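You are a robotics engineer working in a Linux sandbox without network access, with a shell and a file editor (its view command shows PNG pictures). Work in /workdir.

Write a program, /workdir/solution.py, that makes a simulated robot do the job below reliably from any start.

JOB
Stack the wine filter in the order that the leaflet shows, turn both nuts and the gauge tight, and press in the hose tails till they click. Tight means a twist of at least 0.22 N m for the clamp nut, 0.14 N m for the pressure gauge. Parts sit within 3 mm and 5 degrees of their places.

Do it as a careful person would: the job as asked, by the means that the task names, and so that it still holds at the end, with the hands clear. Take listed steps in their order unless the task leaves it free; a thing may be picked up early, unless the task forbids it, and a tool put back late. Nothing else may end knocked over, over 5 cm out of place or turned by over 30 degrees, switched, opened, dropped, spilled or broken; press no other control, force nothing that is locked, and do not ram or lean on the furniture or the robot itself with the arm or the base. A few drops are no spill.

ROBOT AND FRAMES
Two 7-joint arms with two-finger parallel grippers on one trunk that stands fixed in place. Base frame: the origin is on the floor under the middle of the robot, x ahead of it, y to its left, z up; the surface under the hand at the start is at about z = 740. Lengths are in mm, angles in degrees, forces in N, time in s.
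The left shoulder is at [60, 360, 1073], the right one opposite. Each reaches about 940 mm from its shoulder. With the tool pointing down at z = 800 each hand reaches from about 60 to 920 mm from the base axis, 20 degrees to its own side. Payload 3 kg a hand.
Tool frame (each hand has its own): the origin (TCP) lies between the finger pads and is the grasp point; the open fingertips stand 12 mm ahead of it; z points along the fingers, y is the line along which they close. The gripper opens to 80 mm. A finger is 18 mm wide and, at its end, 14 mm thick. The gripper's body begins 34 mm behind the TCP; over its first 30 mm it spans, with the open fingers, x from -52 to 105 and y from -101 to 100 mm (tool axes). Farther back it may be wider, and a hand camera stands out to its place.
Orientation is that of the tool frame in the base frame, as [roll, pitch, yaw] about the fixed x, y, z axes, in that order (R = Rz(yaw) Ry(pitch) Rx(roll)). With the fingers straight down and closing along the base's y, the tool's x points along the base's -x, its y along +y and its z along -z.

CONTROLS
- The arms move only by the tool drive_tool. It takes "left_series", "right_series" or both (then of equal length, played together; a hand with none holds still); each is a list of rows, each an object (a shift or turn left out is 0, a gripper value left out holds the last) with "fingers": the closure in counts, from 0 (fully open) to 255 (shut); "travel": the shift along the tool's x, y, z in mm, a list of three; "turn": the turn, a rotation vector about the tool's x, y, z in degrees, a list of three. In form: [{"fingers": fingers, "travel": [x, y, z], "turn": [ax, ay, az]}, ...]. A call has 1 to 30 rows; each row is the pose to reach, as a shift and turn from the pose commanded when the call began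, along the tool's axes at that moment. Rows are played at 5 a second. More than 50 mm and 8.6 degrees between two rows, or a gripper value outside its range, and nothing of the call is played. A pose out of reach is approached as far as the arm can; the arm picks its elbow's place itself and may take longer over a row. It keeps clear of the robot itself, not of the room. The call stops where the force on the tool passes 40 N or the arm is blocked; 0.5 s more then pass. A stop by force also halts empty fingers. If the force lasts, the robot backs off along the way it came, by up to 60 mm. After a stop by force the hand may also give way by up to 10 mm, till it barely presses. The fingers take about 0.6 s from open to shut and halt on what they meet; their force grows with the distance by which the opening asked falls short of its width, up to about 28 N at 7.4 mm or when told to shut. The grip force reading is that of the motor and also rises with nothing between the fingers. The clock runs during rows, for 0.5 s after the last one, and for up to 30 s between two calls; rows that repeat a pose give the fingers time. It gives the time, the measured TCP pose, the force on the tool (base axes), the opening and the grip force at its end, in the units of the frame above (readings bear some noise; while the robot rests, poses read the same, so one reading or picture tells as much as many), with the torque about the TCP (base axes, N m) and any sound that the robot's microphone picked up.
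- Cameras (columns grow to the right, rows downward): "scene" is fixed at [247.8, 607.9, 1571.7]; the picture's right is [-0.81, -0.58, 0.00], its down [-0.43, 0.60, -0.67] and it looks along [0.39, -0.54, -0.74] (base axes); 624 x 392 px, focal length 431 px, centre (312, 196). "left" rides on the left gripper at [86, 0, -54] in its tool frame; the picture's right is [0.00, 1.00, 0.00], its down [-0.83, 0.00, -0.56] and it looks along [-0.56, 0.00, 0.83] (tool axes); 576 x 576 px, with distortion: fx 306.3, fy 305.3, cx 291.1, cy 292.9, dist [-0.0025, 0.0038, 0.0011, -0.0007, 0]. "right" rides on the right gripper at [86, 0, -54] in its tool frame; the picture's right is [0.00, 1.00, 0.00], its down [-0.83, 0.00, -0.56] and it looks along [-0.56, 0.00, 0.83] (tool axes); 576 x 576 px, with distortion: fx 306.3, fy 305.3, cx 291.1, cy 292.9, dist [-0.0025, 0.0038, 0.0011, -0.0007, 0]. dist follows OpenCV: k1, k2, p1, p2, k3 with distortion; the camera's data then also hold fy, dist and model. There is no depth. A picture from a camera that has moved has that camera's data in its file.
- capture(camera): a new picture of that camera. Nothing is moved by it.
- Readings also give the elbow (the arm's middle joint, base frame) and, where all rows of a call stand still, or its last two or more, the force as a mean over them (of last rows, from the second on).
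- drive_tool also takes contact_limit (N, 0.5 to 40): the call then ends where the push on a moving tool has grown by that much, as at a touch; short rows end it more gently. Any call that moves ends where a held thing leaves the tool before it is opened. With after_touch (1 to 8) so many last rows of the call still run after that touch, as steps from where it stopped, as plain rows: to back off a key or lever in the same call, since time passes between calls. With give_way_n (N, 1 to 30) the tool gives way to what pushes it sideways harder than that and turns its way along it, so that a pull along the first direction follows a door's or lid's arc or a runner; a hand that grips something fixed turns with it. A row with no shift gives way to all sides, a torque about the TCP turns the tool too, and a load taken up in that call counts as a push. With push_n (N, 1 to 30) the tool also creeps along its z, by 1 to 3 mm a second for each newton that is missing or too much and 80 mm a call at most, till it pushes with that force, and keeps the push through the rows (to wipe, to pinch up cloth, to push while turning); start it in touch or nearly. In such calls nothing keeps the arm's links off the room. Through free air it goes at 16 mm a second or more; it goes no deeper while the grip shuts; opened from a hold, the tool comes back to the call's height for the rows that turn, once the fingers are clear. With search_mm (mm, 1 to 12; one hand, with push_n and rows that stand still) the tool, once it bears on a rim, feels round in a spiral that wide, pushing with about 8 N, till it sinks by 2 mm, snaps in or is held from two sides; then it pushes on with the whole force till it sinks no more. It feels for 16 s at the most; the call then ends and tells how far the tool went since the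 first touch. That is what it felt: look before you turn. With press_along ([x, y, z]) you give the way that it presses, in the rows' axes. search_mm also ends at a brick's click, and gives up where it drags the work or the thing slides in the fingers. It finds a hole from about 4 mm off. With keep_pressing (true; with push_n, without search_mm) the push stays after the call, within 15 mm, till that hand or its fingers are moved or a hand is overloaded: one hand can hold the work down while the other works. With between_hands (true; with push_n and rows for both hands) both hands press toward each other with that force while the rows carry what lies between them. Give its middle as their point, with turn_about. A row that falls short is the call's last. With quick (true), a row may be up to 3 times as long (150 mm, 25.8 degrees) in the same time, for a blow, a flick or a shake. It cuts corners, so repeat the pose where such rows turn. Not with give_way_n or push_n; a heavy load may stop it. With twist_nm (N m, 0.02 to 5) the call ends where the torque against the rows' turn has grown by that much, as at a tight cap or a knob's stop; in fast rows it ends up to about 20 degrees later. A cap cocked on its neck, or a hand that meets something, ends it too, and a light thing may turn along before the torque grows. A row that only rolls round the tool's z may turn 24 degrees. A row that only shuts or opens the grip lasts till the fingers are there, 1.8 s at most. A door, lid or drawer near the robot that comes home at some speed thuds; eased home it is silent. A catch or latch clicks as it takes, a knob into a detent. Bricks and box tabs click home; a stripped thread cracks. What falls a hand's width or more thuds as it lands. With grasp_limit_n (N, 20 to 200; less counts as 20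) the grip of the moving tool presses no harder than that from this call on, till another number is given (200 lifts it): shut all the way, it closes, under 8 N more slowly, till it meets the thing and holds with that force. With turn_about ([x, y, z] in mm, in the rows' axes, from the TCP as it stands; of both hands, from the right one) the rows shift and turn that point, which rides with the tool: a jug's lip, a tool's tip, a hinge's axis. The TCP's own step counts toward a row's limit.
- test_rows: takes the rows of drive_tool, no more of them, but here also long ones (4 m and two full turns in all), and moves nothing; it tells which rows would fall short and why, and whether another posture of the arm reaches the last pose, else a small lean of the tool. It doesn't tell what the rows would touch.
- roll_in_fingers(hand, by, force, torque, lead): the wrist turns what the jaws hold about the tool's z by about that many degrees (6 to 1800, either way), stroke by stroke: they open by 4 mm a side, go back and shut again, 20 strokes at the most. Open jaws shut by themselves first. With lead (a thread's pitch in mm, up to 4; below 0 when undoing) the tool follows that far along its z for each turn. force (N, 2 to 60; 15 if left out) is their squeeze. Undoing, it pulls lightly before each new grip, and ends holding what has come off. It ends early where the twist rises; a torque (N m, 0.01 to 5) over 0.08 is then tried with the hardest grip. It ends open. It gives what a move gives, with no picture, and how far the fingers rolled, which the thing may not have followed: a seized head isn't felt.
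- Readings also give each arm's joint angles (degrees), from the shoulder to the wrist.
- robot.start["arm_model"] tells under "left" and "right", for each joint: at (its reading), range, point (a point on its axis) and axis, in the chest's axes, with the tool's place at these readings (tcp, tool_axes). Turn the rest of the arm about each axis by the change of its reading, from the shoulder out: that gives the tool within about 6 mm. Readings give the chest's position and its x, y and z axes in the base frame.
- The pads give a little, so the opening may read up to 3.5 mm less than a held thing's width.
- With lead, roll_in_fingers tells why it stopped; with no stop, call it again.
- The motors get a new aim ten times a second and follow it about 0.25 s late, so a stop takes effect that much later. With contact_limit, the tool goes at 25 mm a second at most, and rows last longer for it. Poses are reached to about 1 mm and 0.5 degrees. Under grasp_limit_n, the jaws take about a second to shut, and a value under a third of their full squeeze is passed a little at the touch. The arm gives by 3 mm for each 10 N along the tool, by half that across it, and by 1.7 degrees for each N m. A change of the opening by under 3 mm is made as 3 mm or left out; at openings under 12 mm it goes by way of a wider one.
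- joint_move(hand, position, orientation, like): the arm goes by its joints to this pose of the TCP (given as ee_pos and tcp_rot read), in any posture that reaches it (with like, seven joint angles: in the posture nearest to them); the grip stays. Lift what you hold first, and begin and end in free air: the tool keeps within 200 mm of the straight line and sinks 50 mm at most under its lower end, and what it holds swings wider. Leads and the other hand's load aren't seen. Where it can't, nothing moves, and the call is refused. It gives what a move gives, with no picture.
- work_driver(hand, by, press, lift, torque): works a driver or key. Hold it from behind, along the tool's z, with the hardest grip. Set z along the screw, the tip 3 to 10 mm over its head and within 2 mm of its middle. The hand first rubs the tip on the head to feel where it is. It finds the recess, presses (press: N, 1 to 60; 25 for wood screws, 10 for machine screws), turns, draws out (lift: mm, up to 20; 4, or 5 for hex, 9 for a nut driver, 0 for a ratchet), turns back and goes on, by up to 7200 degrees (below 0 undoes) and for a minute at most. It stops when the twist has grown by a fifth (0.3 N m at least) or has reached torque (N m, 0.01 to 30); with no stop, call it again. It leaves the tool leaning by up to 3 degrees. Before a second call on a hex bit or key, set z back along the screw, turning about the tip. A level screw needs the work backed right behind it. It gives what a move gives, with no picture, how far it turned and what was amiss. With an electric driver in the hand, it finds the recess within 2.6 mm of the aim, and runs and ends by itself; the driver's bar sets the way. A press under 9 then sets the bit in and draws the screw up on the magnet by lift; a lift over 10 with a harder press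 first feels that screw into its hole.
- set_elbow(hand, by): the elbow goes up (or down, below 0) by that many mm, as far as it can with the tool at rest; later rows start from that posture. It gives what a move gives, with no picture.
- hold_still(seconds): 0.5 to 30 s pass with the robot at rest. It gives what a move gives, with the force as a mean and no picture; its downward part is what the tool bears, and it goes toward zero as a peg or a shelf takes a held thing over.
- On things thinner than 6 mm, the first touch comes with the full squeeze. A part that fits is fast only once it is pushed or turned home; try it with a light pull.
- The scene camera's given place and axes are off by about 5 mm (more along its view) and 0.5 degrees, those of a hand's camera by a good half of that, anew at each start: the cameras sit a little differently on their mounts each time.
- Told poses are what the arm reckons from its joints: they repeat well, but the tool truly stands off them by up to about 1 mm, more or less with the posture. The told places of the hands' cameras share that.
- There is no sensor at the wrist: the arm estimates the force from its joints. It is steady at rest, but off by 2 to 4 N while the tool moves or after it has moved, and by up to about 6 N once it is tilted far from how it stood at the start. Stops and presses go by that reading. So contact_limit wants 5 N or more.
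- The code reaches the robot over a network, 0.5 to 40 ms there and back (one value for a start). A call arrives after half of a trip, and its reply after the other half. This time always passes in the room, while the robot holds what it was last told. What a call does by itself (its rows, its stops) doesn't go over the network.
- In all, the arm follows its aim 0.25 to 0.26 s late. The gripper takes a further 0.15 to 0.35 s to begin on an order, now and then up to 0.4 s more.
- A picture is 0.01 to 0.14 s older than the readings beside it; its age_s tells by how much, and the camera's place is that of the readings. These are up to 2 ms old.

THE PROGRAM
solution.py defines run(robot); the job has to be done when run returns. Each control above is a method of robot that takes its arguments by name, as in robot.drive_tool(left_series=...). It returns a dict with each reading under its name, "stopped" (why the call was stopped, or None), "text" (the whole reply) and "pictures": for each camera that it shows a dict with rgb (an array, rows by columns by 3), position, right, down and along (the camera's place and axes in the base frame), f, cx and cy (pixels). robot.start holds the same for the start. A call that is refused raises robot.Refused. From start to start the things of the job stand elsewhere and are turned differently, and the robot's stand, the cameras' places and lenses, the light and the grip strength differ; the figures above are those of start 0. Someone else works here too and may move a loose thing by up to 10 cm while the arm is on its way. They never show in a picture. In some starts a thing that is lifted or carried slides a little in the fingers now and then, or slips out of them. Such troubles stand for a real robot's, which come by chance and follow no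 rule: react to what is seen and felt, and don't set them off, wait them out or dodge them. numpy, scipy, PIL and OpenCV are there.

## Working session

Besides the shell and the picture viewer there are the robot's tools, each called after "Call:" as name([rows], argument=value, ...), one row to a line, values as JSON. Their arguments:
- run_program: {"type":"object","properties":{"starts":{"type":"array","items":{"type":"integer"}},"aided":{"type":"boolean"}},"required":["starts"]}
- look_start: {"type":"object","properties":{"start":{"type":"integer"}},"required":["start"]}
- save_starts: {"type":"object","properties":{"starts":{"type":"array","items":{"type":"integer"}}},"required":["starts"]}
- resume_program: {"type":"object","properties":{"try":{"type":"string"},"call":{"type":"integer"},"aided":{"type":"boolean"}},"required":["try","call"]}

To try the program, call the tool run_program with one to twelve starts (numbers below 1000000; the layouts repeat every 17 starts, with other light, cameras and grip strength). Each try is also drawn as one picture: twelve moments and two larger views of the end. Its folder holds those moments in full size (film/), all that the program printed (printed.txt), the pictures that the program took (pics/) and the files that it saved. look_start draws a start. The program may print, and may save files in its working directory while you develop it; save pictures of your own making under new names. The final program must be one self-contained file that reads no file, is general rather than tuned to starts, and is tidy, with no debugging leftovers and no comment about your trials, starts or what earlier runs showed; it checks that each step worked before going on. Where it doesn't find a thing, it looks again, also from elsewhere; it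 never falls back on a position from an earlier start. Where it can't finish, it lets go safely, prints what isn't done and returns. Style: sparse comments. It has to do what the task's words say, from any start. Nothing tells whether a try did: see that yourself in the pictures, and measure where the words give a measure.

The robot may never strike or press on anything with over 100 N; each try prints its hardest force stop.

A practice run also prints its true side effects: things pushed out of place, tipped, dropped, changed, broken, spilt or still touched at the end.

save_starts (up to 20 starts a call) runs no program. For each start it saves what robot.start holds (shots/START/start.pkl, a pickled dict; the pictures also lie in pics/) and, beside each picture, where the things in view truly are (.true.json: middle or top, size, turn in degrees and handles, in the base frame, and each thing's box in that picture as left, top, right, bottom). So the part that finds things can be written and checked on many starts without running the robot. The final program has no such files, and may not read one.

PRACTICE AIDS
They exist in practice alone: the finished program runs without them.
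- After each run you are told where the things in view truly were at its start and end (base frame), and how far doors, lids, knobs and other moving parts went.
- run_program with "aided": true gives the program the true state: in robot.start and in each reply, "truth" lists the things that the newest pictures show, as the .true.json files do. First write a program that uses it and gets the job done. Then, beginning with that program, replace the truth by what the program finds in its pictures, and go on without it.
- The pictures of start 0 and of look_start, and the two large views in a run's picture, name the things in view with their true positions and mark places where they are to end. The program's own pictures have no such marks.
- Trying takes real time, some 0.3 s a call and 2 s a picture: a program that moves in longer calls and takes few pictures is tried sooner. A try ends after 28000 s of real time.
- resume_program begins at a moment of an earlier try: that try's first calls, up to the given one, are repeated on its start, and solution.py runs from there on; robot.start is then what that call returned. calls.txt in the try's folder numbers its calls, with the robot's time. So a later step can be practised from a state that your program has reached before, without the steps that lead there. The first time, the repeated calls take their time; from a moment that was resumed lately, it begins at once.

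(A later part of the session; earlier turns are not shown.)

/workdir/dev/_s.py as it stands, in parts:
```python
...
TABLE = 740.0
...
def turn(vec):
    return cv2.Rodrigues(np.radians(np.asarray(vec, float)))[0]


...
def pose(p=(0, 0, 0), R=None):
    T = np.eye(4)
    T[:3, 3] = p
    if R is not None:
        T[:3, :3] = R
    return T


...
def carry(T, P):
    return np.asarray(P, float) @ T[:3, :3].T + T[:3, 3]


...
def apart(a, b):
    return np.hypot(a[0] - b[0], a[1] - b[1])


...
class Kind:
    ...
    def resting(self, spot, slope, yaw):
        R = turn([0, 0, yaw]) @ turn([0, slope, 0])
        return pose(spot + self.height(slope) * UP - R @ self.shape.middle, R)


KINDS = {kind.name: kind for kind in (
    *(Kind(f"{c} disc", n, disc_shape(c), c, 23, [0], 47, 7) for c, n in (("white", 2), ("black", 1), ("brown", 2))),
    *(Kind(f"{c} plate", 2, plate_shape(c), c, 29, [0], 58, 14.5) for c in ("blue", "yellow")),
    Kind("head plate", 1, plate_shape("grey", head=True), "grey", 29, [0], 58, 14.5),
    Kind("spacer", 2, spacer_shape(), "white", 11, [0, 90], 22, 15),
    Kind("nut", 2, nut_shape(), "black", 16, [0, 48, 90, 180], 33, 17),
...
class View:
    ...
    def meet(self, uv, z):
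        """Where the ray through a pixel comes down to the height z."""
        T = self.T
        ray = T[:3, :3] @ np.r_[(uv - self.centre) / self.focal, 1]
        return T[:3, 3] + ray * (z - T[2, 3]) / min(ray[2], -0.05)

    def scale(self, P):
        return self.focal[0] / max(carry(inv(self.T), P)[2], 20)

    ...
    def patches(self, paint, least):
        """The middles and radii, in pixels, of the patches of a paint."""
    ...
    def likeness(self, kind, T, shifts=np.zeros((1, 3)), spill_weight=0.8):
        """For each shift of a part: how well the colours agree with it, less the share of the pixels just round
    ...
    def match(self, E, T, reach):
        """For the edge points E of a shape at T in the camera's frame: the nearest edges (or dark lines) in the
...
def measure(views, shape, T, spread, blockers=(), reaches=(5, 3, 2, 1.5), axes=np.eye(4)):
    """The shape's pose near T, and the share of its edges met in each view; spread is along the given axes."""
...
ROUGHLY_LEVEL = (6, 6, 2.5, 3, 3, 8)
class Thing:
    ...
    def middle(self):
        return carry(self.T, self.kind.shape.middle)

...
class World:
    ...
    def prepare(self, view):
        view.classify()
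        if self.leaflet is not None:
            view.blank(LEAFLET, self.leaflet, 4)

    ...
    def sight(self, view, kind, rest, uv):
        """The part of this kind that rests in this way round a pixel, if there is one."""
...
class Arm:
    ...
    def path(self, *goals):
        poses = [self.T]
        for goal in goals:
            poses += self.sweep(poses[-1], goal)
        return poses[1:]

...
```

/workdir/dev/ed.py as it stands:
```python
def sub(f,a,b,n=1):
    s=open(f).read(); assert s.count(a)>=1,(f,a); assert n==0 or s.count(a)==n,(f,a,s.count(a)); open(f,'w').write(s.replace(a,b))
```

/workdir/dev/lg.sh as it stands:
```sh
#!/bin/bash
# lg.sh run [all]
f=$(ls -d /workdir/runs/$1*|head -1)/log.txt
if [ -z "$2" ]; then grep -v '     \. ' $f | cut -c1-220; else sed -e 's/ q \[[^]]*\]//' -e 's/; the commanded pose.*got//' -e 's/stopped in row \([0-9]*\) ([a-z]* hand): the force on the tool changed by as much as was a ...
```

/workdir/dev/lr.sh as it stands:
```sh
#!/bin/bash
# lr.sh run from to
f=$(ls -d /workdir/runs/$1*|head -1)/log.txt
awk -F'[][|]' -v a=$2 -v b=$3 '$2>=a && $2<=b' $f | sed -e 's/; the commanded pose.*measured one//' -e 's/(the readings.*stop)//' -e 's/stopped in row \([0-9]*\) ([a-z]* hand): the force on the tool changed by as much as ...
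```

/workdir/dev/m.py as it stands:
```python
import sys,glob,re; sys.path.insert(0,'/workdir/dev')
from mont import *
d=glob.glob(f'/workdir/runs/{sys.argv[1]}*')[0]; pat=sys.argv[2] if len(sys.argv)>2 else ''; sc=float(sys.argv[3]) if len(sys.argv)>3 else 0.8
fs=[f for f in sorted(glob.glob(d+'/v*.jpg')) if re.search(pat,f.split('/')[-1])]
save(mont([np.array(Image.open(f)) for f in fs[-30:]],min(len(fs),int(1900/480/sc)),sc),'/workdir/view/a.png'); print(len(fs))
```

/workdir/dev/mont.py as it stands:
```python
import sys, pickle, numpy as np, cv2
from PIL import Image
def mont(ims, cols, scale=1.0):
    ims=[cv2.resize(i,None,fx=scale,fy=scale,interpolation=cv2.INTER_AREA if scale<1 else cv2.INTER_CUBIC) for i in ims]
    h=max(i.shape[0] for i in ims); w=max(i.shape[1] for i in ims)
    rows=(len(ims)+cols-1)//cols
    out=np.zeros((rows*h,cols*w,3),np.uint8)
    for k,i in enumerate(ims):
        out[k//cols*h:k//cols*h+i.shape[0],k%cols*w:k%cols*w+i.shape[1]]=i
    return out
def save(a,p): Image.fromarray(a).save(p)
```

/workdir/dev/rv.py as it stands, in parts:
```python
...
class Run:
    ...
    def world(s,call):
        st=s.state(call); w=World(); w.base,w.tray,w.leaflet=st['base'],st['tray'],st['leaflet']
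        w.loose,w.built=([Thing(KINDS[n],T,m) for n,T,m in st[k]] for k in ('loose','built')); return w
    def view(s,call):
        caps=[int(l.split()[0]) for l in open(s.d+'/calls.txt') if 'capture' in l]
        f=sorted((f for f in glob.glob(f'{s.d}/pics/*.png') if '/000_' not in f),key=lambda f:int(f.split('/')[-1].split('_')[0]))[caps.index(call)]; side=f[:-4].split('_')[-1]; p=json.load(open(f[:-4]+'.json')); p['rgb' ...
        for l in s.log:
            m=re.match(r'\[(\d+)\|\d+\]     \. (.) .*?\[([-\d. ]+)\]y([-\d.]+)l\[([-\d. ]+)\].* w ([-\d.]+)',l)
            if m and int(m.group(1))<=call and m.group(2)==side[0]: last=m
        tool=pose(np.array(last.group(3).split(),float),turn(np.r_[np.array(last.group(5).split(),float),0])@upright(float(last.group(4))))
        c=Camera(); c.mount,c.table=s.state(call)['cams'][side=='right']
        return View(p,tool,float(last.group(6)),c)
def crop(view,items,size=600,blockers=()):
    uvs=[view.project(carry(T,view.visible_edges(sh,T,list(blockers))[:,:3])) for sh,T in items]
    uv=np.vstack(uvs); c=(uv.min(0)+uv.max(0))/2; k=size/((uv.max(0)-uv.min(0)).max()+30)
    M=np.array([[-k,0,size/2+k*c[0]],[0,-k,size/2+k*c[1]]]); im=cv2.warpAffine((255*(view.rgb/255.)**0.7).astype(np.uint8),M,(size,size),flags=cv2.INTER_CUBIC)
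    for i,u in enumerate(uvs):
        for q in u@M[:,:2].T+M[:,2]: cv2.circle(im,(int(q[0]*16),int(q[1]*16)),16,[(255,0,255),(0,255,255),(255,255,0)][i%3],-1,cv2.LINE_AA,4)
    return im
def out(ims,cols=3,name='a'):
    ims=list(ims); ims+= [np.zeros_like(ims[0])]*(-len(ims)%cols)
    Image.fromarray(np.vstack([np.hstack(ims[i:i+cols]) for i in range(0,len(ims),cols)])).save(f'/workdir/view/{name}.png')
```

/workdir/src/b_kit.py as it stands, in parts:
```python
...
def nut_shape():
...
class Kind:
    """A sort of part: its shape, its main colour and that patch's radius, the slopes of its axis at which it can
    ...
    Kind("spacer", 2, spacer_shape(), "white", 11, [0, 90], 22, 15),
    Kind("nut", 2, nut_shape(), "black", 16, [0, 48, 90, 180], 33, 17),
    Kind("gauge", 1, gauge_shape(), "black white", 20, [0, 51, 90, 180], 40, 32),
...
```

View /workdir/view/a.png

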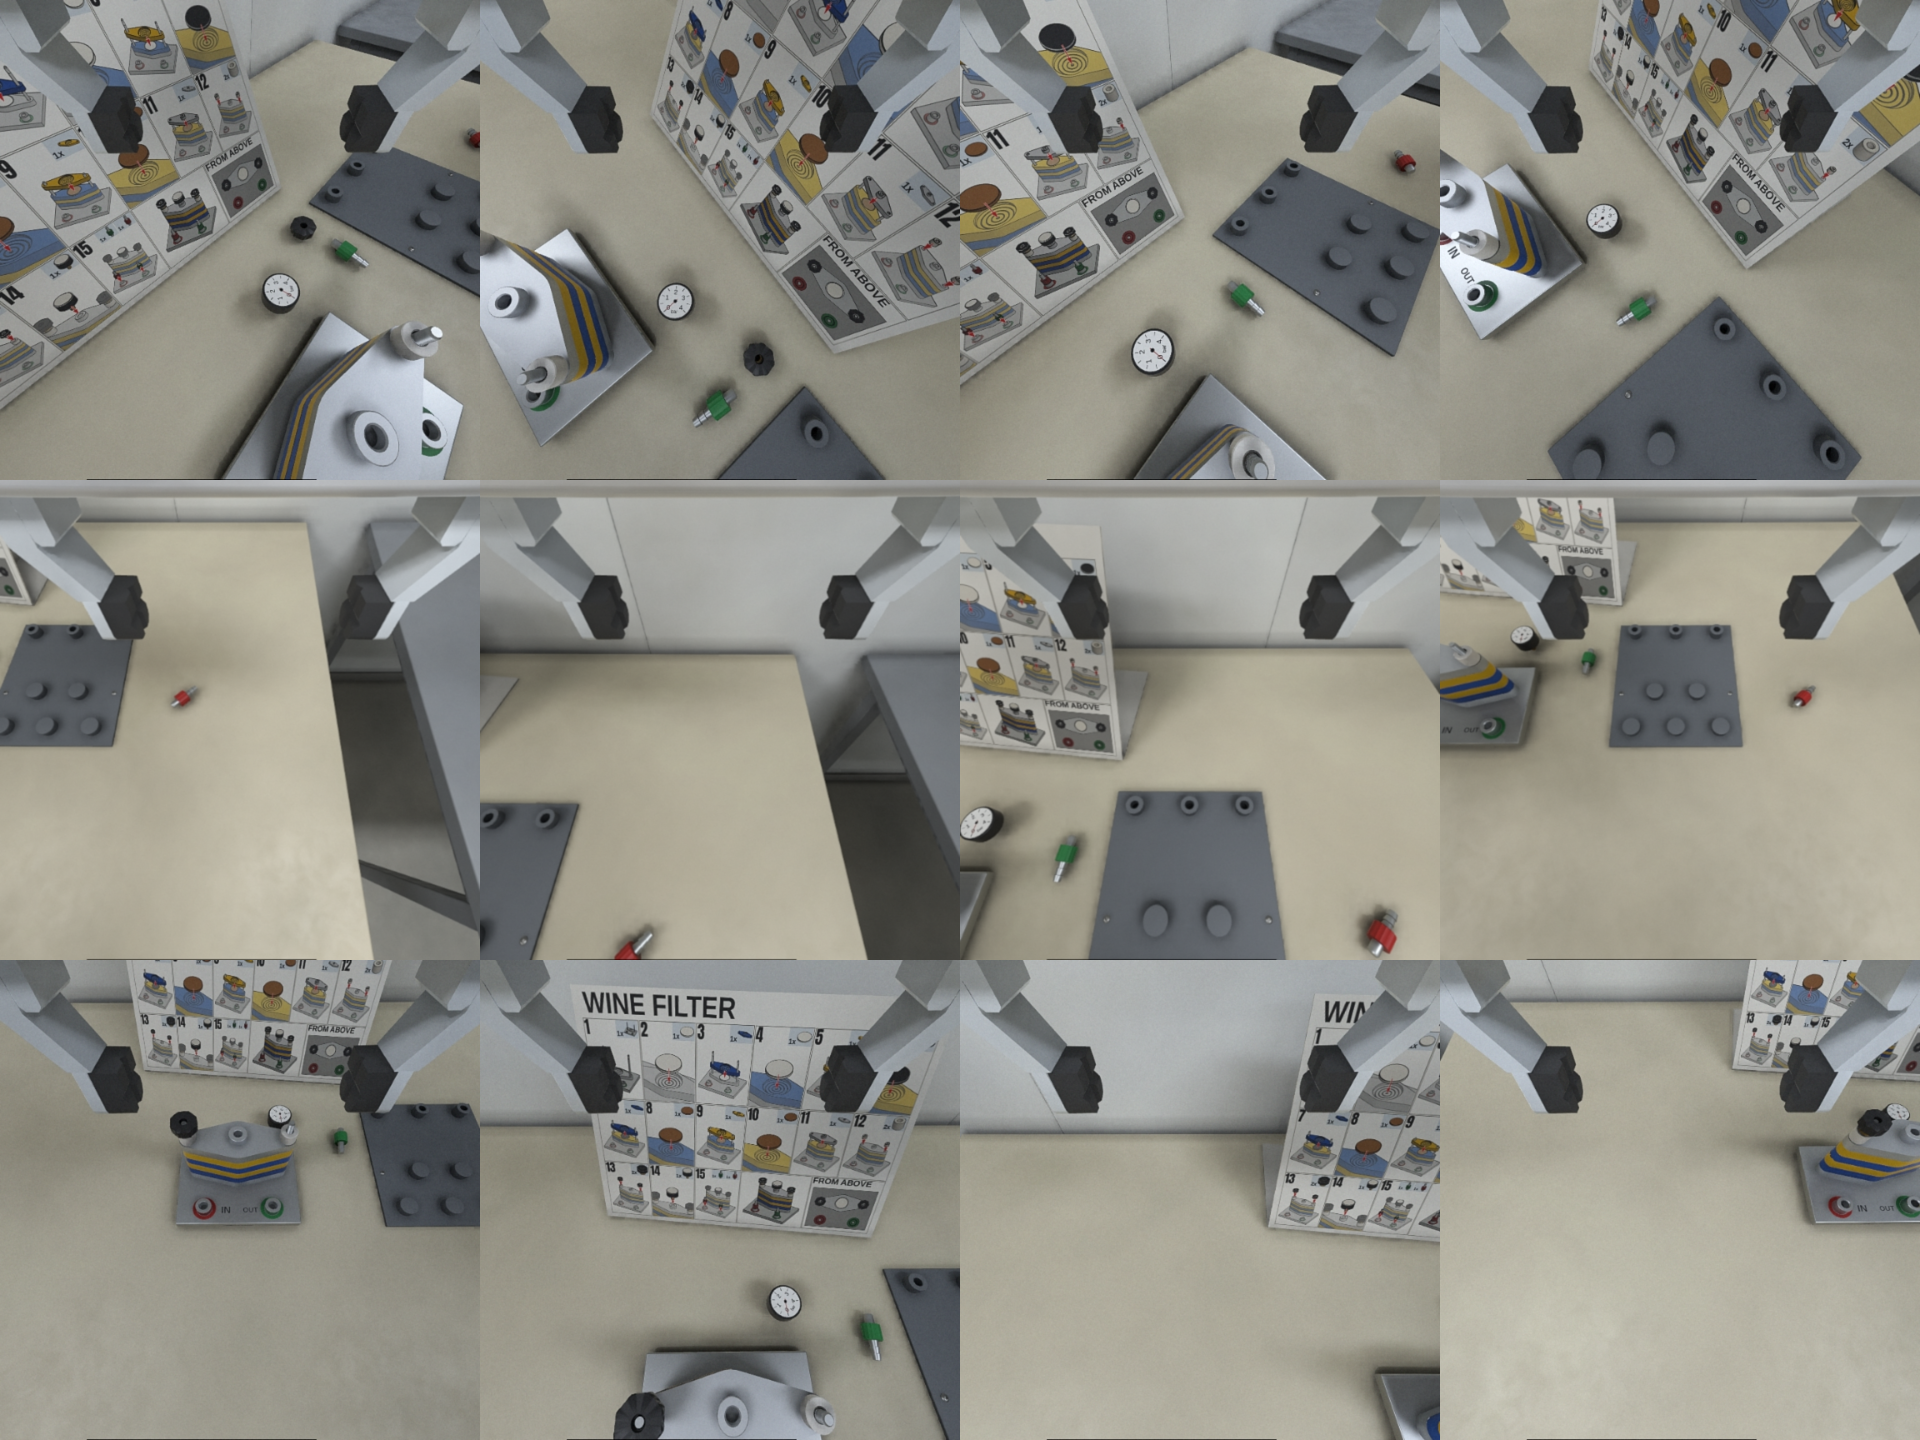

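```bash
cd /workdir; grep -n "DROPPED\|SETBACK" runs/030_start157*/log.txt | cut -c1-150 | head -8; n=$(grep "DROPPED gauge" runs/030_start157/log.txt | sed 's/^\[\([0-9]*\).*/\1/'); dev/lr.sh 030_start157 $n $((n+40)) 330 | grep -v "tail \[" | head -60
```

```text
169:[142|222] SETBACK the left arm was stopped: stopped in row 4 (left hand): the held thing left the tool; the commanded pose is now the measured one
444:[345|507] DROPPED spacer [ 422.9 -239.2  918.6]y-105.3l[ 2.29 -0.73]
445:[345|507] SETBACK test drop of the spacer
553:[426|626] DROPPED nut [ 698.1 -121.5  915. ]y60.0l[7.18 2.43]
554:[426|626] SETBACK test drop of the nut
739:[582|1241] DROPPED gauge [738.7  62.5 955.1]y-149.8l[ 7.25 -8.74]
740:[582|1241] SETBACK test drop of the gauge
770:[604|1304] SETBACK the fingers missed the gauge
[582|1241] . l drive 1 255 [738.7 62.5 955.1]y-149.8l[ 7.25 -8.74] F [ 0.4 -1.7 0.4] w 0.00 27.70 q [ 17 39 12 80 -21 58 -113] 
[582|1241] DROPPED gauge [738.7 62.5 955.1]y-149.8l[ 7.25 -8.74]
[582|1241] SETBACK test drop of the gauge
[583|1241] . l test_ 15 [738.7 62.5 955.1]y-149.8l[ 7.25 -8.74] F [ 0.4 -1.7 0.4] w 0.00 27.70 q [ 17 39 12 80 -21 58 -113] {'every row is in reach': ''}
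[584|1246] . l drive 18 0 [701.7 105.9 983.4]y-49.9l[ 0.05 -0.22] F [ 1.2 0.1 -0.3] w 79.60 0.10 q [ 21 29 1 90 -1 60 -28] 
[586|1246] . l test_ 15 [701.7 105.9 983.4]y-49.9l[ 0.05 -0.22] F [ 1.2 0.1 -0.3] w 79.60 0.10 q [ 21 29 1 90 -1 60 -28] {'every row is in reach': ''}
[587|1251] . l drive 18 0 [744.7 68.3 989.7]y50.1l[-11.66 9.75] F [1.2 1.1 0.7] w 79.60 0.00 q [ 25 46 -10 62 21 79 63] 
[588|1251] world: leaflet [879. -12. 744.]r[ 2.09 -59.97 3.63] tray [ 691.16 -284.46 738.82]r[ 0.01 0.02 -0.01]
[588|1251] gauge [760.21 82.02 755.89] 51 0.76
[589|1251] . l test_ 7 [744.7 68.3 989.7]y50.1l[-11.66 9.75] F [1.2 1.1 0.7] w 79.60 0.00 q [ 25 46 -10 62 21 79 63] {'every row is in reach': ''}
[590|1256] . l drive 10 0 [653.9 36.5 966.1]y59.7l[ 8.58 -5.13] F [ 1.3 -0.4 -0.6] w 79.60 0.00 q [ 48 30 -20 95 0 57 90] 
[591|1256] base [663.27 50.98 740.2 ]r[-0.01 0.01 -0.21] moved [0.26 0.82 0.13] [0.74] 149.00
[591|1256] placed gauge [-0.1 -0.03 0.33] [0.54 0.33 0. ] [0.04 0.03] 0.04 through 0.88 [0.27]
[591|1256] absent red tail 0.18 through 0.81 [0.34]
[592|1256] . l test_ 18 [653.9 36.5 966.1]y59.7l[ 8.58 -5.13] F [ 1.3 -0.4 -0.6] w 79.60 0.00 q [ 48 30 -20 95 0 57 90] {'every row is in reach': ''}
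[593|1261] . l drive 21 0 [655. 65.6 965.9]y-59.6l[-8.45 -4.96] F [ 1.8 0.2 -0.8] w 79.60 0.00 q [ 22 22 4 106 6 44 -38] 
[594|1261] base [663.3 51.28 740.05]r[ 0.02 -0.01 -0.08] moved [ 0.04 0.3 -0.15] [0.73] 149.00
[594|1261] placed gauge [-0.15 -0.12 0.11] [-0.09 0.31 0. ] [0.05 0.04] 0.05 through 0.92 [0.28]
[594|1261] absent red tail 0.22 through 0.57 [0.29]
[594|1261] PLAN gauge 42.85 left [760.21 82.02 755.89]y-157.5l[-3.83 9.24] {'width': 39.0, 'lift': 0.0, 'gap': 9.0, 'skew': 0.0, 'short': 0.0, 'aside': 0.0, 'opening': 57.0} [0. 0. 1.] None [440. 0. 759.85]y-0.0l[0. 7.5] stopover [440. 19.5 759.85]r[ 69.28 69.28 -69.28]
[595|1261] . l test_ 24 [655. 65.6 965.9]y-59.6l[-8.45 -4.96] F [ 1.8 0.2 -0.8] w 79.60 0.00 q [ 22 22 4 106 6 44 -38] {'every row is in reach': ''}
[596|1261] . l test_ 16 [655. 65.6 965.9]y-59.6l[-8.45 -4.96] F [ 1.8 0.2 -0.8] w 79.60 0.00 q [ 22 22 4 106 6 44 -38] {'every row is in reach': ''}
[597|1296] . l drive 18 73 [760.8 81.4 871. ]y-157.6l[-3.64 9.1 ] F [ 1.8 -0.6 -0.1] w 57.70 0.00 q [ 10 58 17 58 -8 72 -134] 
[599|1299] . l drive 4 73 [758.8 81.4 797.7]y-157.6l[-3.85 9.34] F [ 0.4 -0.2 1.4] w 57.70 0.10 q [ 11 65 17 57 -9 67 -134] 
[600|1299] sized gauge [759.22 81.43 755.57] slope 50.64 [0.77 0.72]
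[600|1299] laid [759.37 81.38 755.76] [0.76 0.7 ]
[601|1300] . l drive 2 [759.2 80.9 779.8]y-158.1l[-3.8 9.46] F [ 1.3 -0.1 0.9] w 57.70 0.00 q [ 11 67 16 56 -9 66 -135] 
[602|1302] . l drive 3 {'contact_limit': 8} [759.4 81.1 755.5]y-158.1l[-3.77 9.37] F [2.2 1.1 0.1] w 57.70 0.00 q [ 12 70 16 53 -10 65 -135] 
[603|1303] . l drive 1 255 [759.4 81. 755.4]y-158.1l[-3.86 9.33] F [2.1 1. 0.2] w 42.90 34.90 q [ 12 70 16 53 -10 65 -135] 
[604|1304] . l drive 1 73 [759.3 81. 755.4]y-158.1l[-3.9 9.43] F [2.2 1.1 0.1] w 56.90 0.10 q [ 12 70 16 53 -10 65 -135] 
[604|1304] SETBACK the fingers missed the gauge
[605|1306] . l drive 3 [761. 81.5 870.7]y-157.6l[-3.92 8.98] F [ 1.2 -0.2 1.6] w 56.90 0.10 q [ 12 58 15 58 -6 72 -135] 
[606|1307] . l drive 2 [760.4 80.3 954.9]y-157.5l[-3.58 8.91] F [2.1 1. 1.5] w 56.90 0.20 q [ 12 53 16 54 -6 81 -134] 
[607|1307] . l test_ 26 [760.4 80.3 954.9]y-157.5l[-3.58 8.91] F [2.1 1. 1.5] w 56.90 0.20 q [ 12 53 16 54 -6 81 -134] {'left hand would fall short': 'row 25, 26 (row 25: joint 7 at its end (1 is at the shoulder); short by 1.0 mm and 57.0 degrees; another posture of the arm reaches the last pose)'}
[608|1312] . l drive 22 [ 401.3 521.7 1059.6]y-0.0l[0. 0.1] F [ 0.2 -0.4 0.3] w 56.90 0.00 q [-20 -30 -5 150 -3 60 -23] 
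[609|1314] . l joint 1 {'position': [400.0, 520.0, 1060.0], 'like': [-25.20112364547507, -30.0, 0.0, 140.0, 0.0, 70.0, -25.201123645475064], 'orientation': [180.0, 0.0, 180.0]} [ 399.9 519.9 1060.2]y-0.1l[0. 0.1] F [ 1.2 0. -0.9] w 56.90 0.10 q [-20 -30 -5 150 -3 60 -23] 
[610|1314] . l test_ 14 [ 399.9 519.9 1060.2]y-0.1l[0. 0.1] F [ 1.2 0. -0.9] w 56.90 0.10 q [-20 -30 -5 150 -3 60 -23] {'every row is in reach': ''}
[611|1318] . l drive 17 0 [649.4 43.6 965.7]y30.1l[ 5.07 -8.74] F [1.7 0.5 1.3] w 80.10 0.00 q [ 8 27 25 101 -25 52 76] 
[612|1318] base [662.64 51.6 740.03]r[-0. -0.01 -0.14] moved [-0.67 0.32 -0.02] [0.79] 154.00
[612|1318] placed gauge [ 0.15 -0.2 0.38] [ 0.02 -0.88 -0. ] [0.04 0.04] 0.04 through 0.93 [0.25]
[612|1318] absent red tail 0.14 through 0.83 [0.35]
[613|1318] . l test_ 10 [649.4 43.6 965.7]y30.1l[ 5.07 -8.74] F [1.7 0.5 1.3] w 80.10 0.00 q [ 8 27 25 101 -25 52 76] {'every row is in reach': ''}
[614|1322] . l drive 13 0 [648.6 59.8 966.4]y-29.9l[-5.03 -8.76] F [ 0.7 -0.2 0.4] w 80.10 0.10 q [ -9 27 39 108 -24 43 12] 
[615|1322] base [663.1 51.21 739.91]r[ 0.02 -0.01 -0.18] moved [ 0.46 -0.39 -0.12] [0.79] 155.00
[615|1322] placed gauge [-0.07 -0.18 0.3 ] [-0.3 0.05 0. ] [0.02 0.01] 0.02 through 0.96 [0.15]
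[616|1322] . l test_ 6 [648.6 59.8 966.4]y-29.9l[-5.03 -8.76] F [ 0.7 -0.2 0.4] w 80.10 0.10 q [ -9 27 39 108 -24 43 12] {'every row is in reach': ''}
[617|1325] . l drive 9 0 [724.4 125.7 983.2]y-50.0l[-0.13 0.15] F [ 1.9 -0.5 0. ] w 80.10 0.00 q [-10 38 39 85 -25 66 -17] 
[619|1325] . l test_ 15 [724.4 125.7 983.2]y-50.0l[-0.13 0.15] F [ 1.9 -0.5 0. ] w 80.10 0.00 q [-10 38 39 85 -25 66 -17] {'every row is in reach': ''}
[620|1329] . l drive 18 0 [765.4 88.1 990.3]y49.8l[-11.3 9.55] F [ 0.5 0.9 -0.6] w 80.10 0.10 q [ 6 52 23 54 -4 81 71] 
[621|1329] world: leaflet [879. -12. 744.]r[ 2.09 -59.97 3.63] tray [ 691.16 -284.46 738.82]r[ 0.01 0.02 -0.01]
[621|1329] gauge [760.67 76.86 755.89] 51 0.76
[621|1329] PLAN gauge 43.01 left [760.67 76.86 755.89]y-156.2l[-4.03 9.15] {'width': 39.0, 'lift': 0.0, 'gap': 9.0, 'skew': 0.0, 'short': 0.0, 'aside': 0.0, 'opening': 57.0} [0. 0. 1.] None [440. 0. 759.85]y-0.0l[0. 7.5] stopover [440. 19.5 759.85]r[ 69.28 69.28 -69.28]
[622|1329] . l test_ 23 [765.4 88.1 990.3]y49.8l[-11.3 9.55] F [ 0.5 0.9 -0.6] w 80.10 0.10 q [ 6 52 23 54 -4 81 71] {'left hand would fall short': 'row 9, 10, 11, 12, 13, 14, 15, 16 (row 9: joint 7 at its end (1 is at the shoulder); short by 1.0 mm and 99.0 degrees; another posture of the arm reaches the last pose)'}
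```

```bash
cd /workdir; grep "DROPPED\|SETBACK" runs/030_start179*/log.txt | cut -c1-150 | head -8; n=$(grep "DROPPED nut" runs/030_start179/log.txt | tail -1| sed 's/^\[\([0-9]*\).*/\1/'); dev/lg.sh 030_start179 | awk -F'[][|]' -v a=$n '$2>=a && $2<=a+45' | grep -v "tail \[\|absent\| base" | cut -c1-200 | head -30; python dev/m.py 030_start179 "_(4[3-9][0-9]|5[0-4][0-9])_(pick|hover|placed)" 0.6
```

```text
[92|154] SETBACK the left arm was stopped: stopped in row 4 (left hand): the held thing left the tool; the commanded pose is now the measured one
[113|190] SETBACK the blue plate has moved
[398|594] DROPPED spacer [722.  -78.3 954.5]y14.5l[ 8.52 -3.07]
[398|594] SETBACK test drop of the spacer
[450|685] DROPPED nut [526.9   7.2 955.4]y-89.8l[ -4.28 -11.9 ]
[450|685] SETBACK test drop of the nut
[618|1654] SETBACK the nut doesn't go home
[688|2293] SETBACK the nut doesn't go home
[450|685] DROPPED nut [526.9   7.2 955.4]y-89.8l[ -4.28 -11.9 ]
[450|685] SETBACK test drop of the nut
[456|693] world: leaflet [810. 138. 744.]r[  4.97 -59.86   8.61] tray [ 690.14 -283.64  739.97]r[-0.02  0.    0.03]
[456|693]     nut [ 677.89 -415.31  750.  ] 0 0.85
[456|693]     gauge [ 750.19 -453.62  759.5 ] 0 0.72
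[456|693]     nut [598.64 157.76 750.  ] 0 0.53
[459|702]   placed nut [-0.04 -0.03 16.09] [ 0.05 -0.09 -0.  ] [0. 0. 0. 0.] 0.00 through 0.63 [0.]
[462|706]   placed nut [ 0.06  0.03 15.63] [ 0.16  0.08 -0.  ] [0. 0. 0. 0.] 0.00 through 0.38 [0.]
[462|706] PLAN nut 3.10 right [ 677.89 -415.31  757.  ]y90.0l[0. 0.] {'width': 33.0, 'lift': 0.0, 'gap': 9.0, 'skew': 0.0, 'short': 0.0, 'aside': 0.0, 'opening': 51.0} [0. 0. 1.] None [662.76 115.   8
[469|718]   sized nut [ 677.61 -417.43  750.42] slope 0.52 [0.71 0.71]
[469|718]   laid [ 677.54 -417.05  750.04] [0.68 0.71]
[475|727]   in hand [-0.11  0.   -0.27] [-0.   -0.19 -0.  ] 0.70 0.70
[477|728]   in hand [ 0.06 -0.   -0.02] [0.01 0.06 0.  ] 0.68 0.68
[481|732]   over [-0.05  0.14  3.48] [ 0.12 -0.2  -0.31]
[482|734]   down [-0.05  0.24  7.88] [ 0.12 -0.2  -0.31]
[485|738]   placed nut [0.14 0.06 7.86] [ 0.56  0.13 -0.  ] [0.23 0.63] 0.63 through 0.26 [0.93]
12
```

```bash
cd /workdir; dev/lg.sh 030_start179 | awk -F'[][|]' '$2>=500 && $2<=560' | grep -v "tail \[\|absent\| base" | cut -c1-200 | head -30
```

```text
[530|995]   placed nut [ 0.12 -0.1  -0.2 ] [-0.22 -0.03 -0.  ] [0.63 0.15] 0.63 through 0.20 [0.89]
[530|995] checkpoint 530 13
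[531|996] PLAN nut 8.95 right [598.64 157.76 757.  ]y90.0l[-10.   0.] {'width': 33.0, 'lift': 0.0, 'gap': 9.0, 'skew': 0.0, 'short': 0.0, 'aside': 0.0, 'opening': 51.0} [0. 0. 1.] None [663.43 -16.01 
[537|1003]   sized nut [600.76 161.41 746.12] slope 2.72 [0.51 0.37]
[537|1003]   laid [600.76 161.41 746.12] [0.51 0.37]
[543|1012]   in hand [-3.76 -0.09  3.74] [-0.06 -0.42 -0.11] 0.35 0.25
[545|1014]   in hand [ 0.06 -0.05 -0.09] [-0.05 -0.18 -0.07] 0.37 0.37
[548|1018]   over [ 0.08 -0.1   4.35] [-0.16 -0.3   0.07]
[549|1020]   down [0.08 0.1  4.45] [-0.2  -0.2   0.07]
[552|1023]   placed nut [-0.16 -0.12 -0.51] [-0.12  0.12 -0.  ] [0.29 0.16 0.06 0.02] 0.29 through 0.27 [0.5]
```

View /workdir/view/a.png

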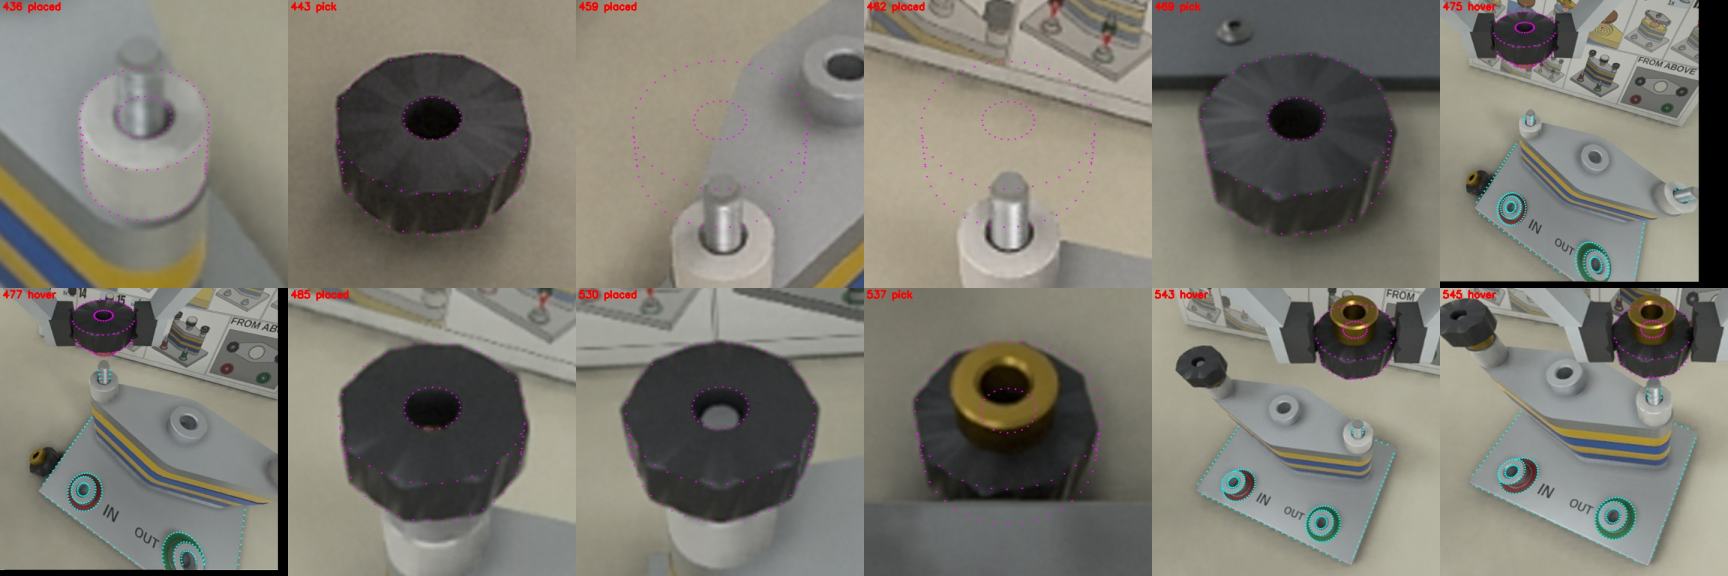

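```bash
cd /workdir/dev; cat S.py | head -20; cat > t1.py <<'E'
from rv import *
r=Run('030_start179')
caps=[int(l.split()[0]) for l in open(r.d+'/calls.txt') if 'capture' in l]
c=[c for c in caps if 450<=c<=457 or 531<c<540]
print(c)
K=KINDS['nut']; ims=[]
for k in c:
    w=r.world(k); v=r.view(k); w.prepare(v)
    for uv,radius in v.patches('black',2.5):
        p=v.meet(uv,TABLE+10)
        if apart(p,(600,160))>40: continue
        print(k,uv,radius/v.scale(p)/K.patch)
        for rest in K.rests:
            t=w.sight(v,K,rest,uv)
            print('   ',rest,t and (t.middle.round(1),round(t.merit,2),v.likeness(K,t.T)))
    for rest in (0,180):
        T=K.resting(np.array([599,160,740.]),rest,0)
        T,met=measure([v],K.shape,T,ROUGHLY_LEVEL); print('  direct',rest,carry(T,K.shape.middle),met,v.likeness(K,T))
        ims.append(crop(v,[(K.shape,T)],300))
out(ims,4)
E
python t1.py
```

```text
import glob,sys,types
src=''.join(open(f).read() for f in sorted(glob.glob('/workdir/src/[a-z]_*.py')))
open('/workdir/dev/_s.py','w').write(src)
from _s import *; import _s
np.set_printoptions(precision=2,suppress=True,linewidth=170)
[453, 456, 535, 537]
453 [445. 174.] 0.5042120244531774
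    0 (array([597.2, 157.5, 750. ]), np.float64(0.49), (array([0.68]), array([1.])))
    48 (array([602.1, 158.9, 752.9]), np.float64(0.43), (array([0.68]), array([1.])))
    90 None
    180 (array([600.6, 164.5, 750. ]), np.float64(0.41), (array([0.69]), array([1.])))
  direct 0 [598.83 160.23 750.02] [np.float64(0.3795133886148179)] (array([0.68]), array([1.]))
  direct 180 [599.31 160.51 750.08] [np.float64(0.4414794832885031)] (array([0.64]), array([1.]))
456 [330. 379.] 0.4091973999309291
    0 (array([598.6, 157.8, 750. ]), np.float64(0.53), (array([0.67]), array([1.])))
    48 (array([603.2, 158.9, 752.9]), np.float64(0.42), (array([0.65]), array([1.])))
    90 (array([598.1, 156.7, 756. ]), np.float64(0.42), (array([0.7]), array([1.])))
    180 (array([601.9, 167. , 750. ]), np.float64(0.47), (array([0.79]), array([1.])))
456 [320. 385.] 0.3823508197890425
    0 (array([598.3, 157.5, 750. ]), np.float64(0.54), (array([0.67]), array([1.])))
    48 None
    90 (array([598. , 156.8, 756. ]), np.float64(0.41), (array([0.71]), array([1.])))
    180 (array([602.4, 168.3, 750. ]), np.float64(0.47), (array([0.75]), array([1.])))
  direct 0 [599.5  160.26 750.16] [np.float64(0.40078262665594583)] (array([0.65]), array([1.]))
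  direct 180 [599.33 161.34 750.11] [np.float64(0.40344610825871635)] (array([0.63]), array([1.]))
535 [280. 273.] 0.3492109186924729
    0 (array([600.6, 160.4, 750. ]), np.float64(0.5), (array([0.54]), array([1.])))
    48 (array([603.1, 161.6, 752.9]), np.float64(0.43), (array([0.51]), array([1.])))
    90 (array([601.7, 158.7, 756. ]), np.float64(0.35), (array([0.61]), array([1.])))
    180 (array([600.5, 163.7, 750. ]), np.float64(0.67), (array([0.79]), array([1.])))
535 [303. 272.] 0.3171477160440045
    0 (array([601.8, 157.4, 750. ]), np.float64(0.47), (array([0.6]), array([1.])))
    48 (array([601.2, 161.3, 752.9]), np.float64(0.35), (array([0.58]), array([1.])))
    90 None
    180 (array([600.5, 163.7, 750. ]), np.float64(0.67), (array([0.79]), array([1.])))
  direct 0 [600.56 160.41 749.11] [np.float64(0.4690584084456901)] (array([0.55]), array([1.]))
  direct 180 [600.8  161.39 749.36] [np.float64(0.4382785781004628)] (array([0.67]), array([1.]))
537 [273. 332.] 0.32635161055597756
    0 None
    48 None
    90 None
    180 (array([600.2, 163.4, 750. ]), np.float64(0.57), (array([0.87]), array([1.])))
537 [313. 332.] 0.3171852994956173
    0 None
    48 None
    90 None
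    180 (array([600.2, 163.3, 750. ]), np.float64(0.57), (array([0.87]), array([1.])))
  direct 0 [599.53 159.35 748.37] [np.float64(0.2652299915933342)] (array([0.59]), array([1.]))
  direct 180 [600.62 160.63 748.04] [np.float64(0.36564936903989553)] (array([0.6]), array([1.]))
```

```bash
cd /workdir/dev; cat > t2.py <<'E'
from rv import *
import os
res={}
for d in sorted(glob.glob('/workdir/runs/02[4-9]_*')+glob.glob('/workdir/runs/030_*')):
    r=Run(os.path.basename(d))
    if not r.states: continue
    for i,l in enumerate(r.log):
        m=re.match(r'\[(\d+)\|\d+\]   sized (nut|gauge|red tail|green tail|spacer) \[(.*?)\] slope ([\d.]+)',l)
        if not m: continue
        call=int(m.group(1)); K=KINDS[m.group(2)]; sl=float(m.group(4))
        if K.family not in('nut','gauge'): continue
        mid=np.array(re.search(r'laid \[(.*?)\]',r.log[i+1]).group(1).split(),float)
        try: v=r.view(call)
        except Exception as e: continue
        w=r.world(call); w.prepare(v)
        best=max((v.likeness(K,pose(mid-R@K.shape.middle,R),spill_weight=0)[0][0]) for R in [turn([0,0,y])@turn([0,sl,0]) for y in (range(0,360,10) if 10<sl<170 else [0])])
        res.setdefault((K.name,int(round(sl/45)*45)),[]).append((round(float(best),2),os.path.basename(d)[:3]+os.path.basename(d)[9:],call))
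for k,v in sorted(res.items()):
    v.sort(); print(k,len(v),v[:6],'median',v[len(v)//2][0])
E
time python t2.py
```

```text
('gauge', 0) 19 [(0.0, '029155', 464), (0.77, '025158', 454), (0.77, '030175', 583), (0.78, '029167', 428), (0.79, '029164', 454), (0.79, '030157', 575)] median 0.81
('gauge', 45) 11 [(0.82, '030157', 771), (0.83, '030157', 630), (0.83, '030157', 798), (0.83, '030157', 882), (0.84, '030157', 741), (0.84, '030157', 825)] median 0.84
('gauge', 90) 5 [(0.32, '030153', 664), (0.41, '030163', 677), (0.87, '030172', 723), (0.94, '030172', 703), (0.95, '030172', 743)] median 0.87
('gauge', 180) 56 [(0.69, '030163', 661), (0.81, '029155', 544), (0.81, '029155', 583), (0.81, '029155', 615), (0.82, '029155', 757), (0.82, '029155', 828)] median 0.88
('nut', 0) 55 [(0.0, '025162', 384), (0.6, '030163', 546), (0.61, '030179', 537), (0.67, '029167', 398), (0.7, '030172', 570), (0.7, '030179', 469)] median 0.92
('nut', 45) 2 [(0.92, '030153', 589), (0.96, '030157', 496)] median 0.96
('nut', 90) 1 [(0.43, '030163', 526)] median 0.43
('nut', 180) 3 [(0.82, '030163', 510), (0.82, '030173', 522), (0.89, '030172', 533)] median 0.82
real	0m7.142s
user	0m6.581s
sys	0m0.153s
```

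```bash
cd /workdir; cat dev/ed.py; cat dev/h8.py; cat > dev/e1.py <<'E'
from ed import sub
sub('b_kit.py','Kind("nut", 2, nut_shape(), "black", 16','Kind("nut", 2, nut_shape(), "black brass", 16')
E
cd dev; (time python h8.py | tail -8) 2>&1; python e1.py; (time python h8.py | tail -8) 2>&1
```

```text
def sub(f,a,b,n=1):
    s=open(f).read(); assert s.count(a)>=1,(f,a); assert n==0 or s.count(a)==n,(f,a,s.count(a)); open(f,'w').write(s.replace(a,b))
# replay of the first survey with the present detector, against the logged world
from rv import *
import time
from multiprocessing import Pool
def one(d):
    r=Run(d.split('/')[-1]); caps=[int(l.split()[0]) for l in open(r.d+'/calls.txt') if 'capture' in l]
    w=r.world(55); old=w.loose; w.loose=[]; views=[r.view(c) for c in caps[:8]]; t0=time.time(); w.observe(views); s=f'{d[-3:]} {time.time()-t0:.0f}s {len(old)} {len(w.loose)}'
    for t in w.loose:
        o=min(old,key=lambda o:apart(o.middle,t.middle)+99*(o.kind is not t.kind)); a=between(o.T[:3,2],t.T[:3,2])
        if apart(o.middle,t.middle)>2 or a>10: s+=f'\n   {t.kind.name} {t.middle} slope {between(t.T[:3,2],UP):.0f} m {t.merit:.2f} | was {o.kind.name} {o.middle} {a:.0f} m {o.merit:.2f}'
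    return s
if __name__=='__main__':
    with Pool(2) as p:
        for s in p.imap(one,sorted(glob.glob('/workdir/runs/02[59]*'))): print(s,flush=True)
159 12s 17 17
160 13s 17 17
161 13s 17 17
164 13s 17 17
165 14s 17 17
   green tail [ 755.95 -110.71  750.8 ] slope 90 m 0.78 | was green tail [ 751.08 -119.2   750.8 ] 180 m 0.72
167 16s 17 17
168 15s 17 17

real	1m33.370s
user	2m56.137s
sys	0m1.160s
159 11s 17 17
160 11s 17 17
161 12s 17 17
164 11s 17 17
165 12s 17 17
   green tail [ 755.95 -110.71  750.8 ] slope 90 m 0.78 | was green tail [ 751.08 -119.2   750.8 ] 180 m 0.72
167 13s 17 17
168 14s 17 17

real	1m25.290s
user	2m39.293s
sys	0m0.990sTraceback (most recent call last):
  File "/workdir/dev/e1.py", line 2, in <module>
    sub('b_kit.py','Kind("nut", 2, nut_shape(), "black", 16','Kind("nut", 2, nut_shape(), "black brass", 16')
    ~~~^^^^^^^^^^^^^^^^^^^^^^^^^^^^^^^^^^^^^^^^^^^^^^^^^^^^^^^^^^^^^^^^^^^^^^^^^^^^^^^^^^^^^^^^^^^^^^^^^^^^^^
  File "/workdir/dev/ed.py", line 2, in sub
    s=open(f).read(); assert s.count(a)>=1,(f,a); assert n==0 or s.count(a)==n,(f,a,s.count(a)); open(f,'w').write(s.replace(a,b))
      ~~~~^^^
FileNotFoundError: [Errno 2] No such file or directory: 'b_kit.py'
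```

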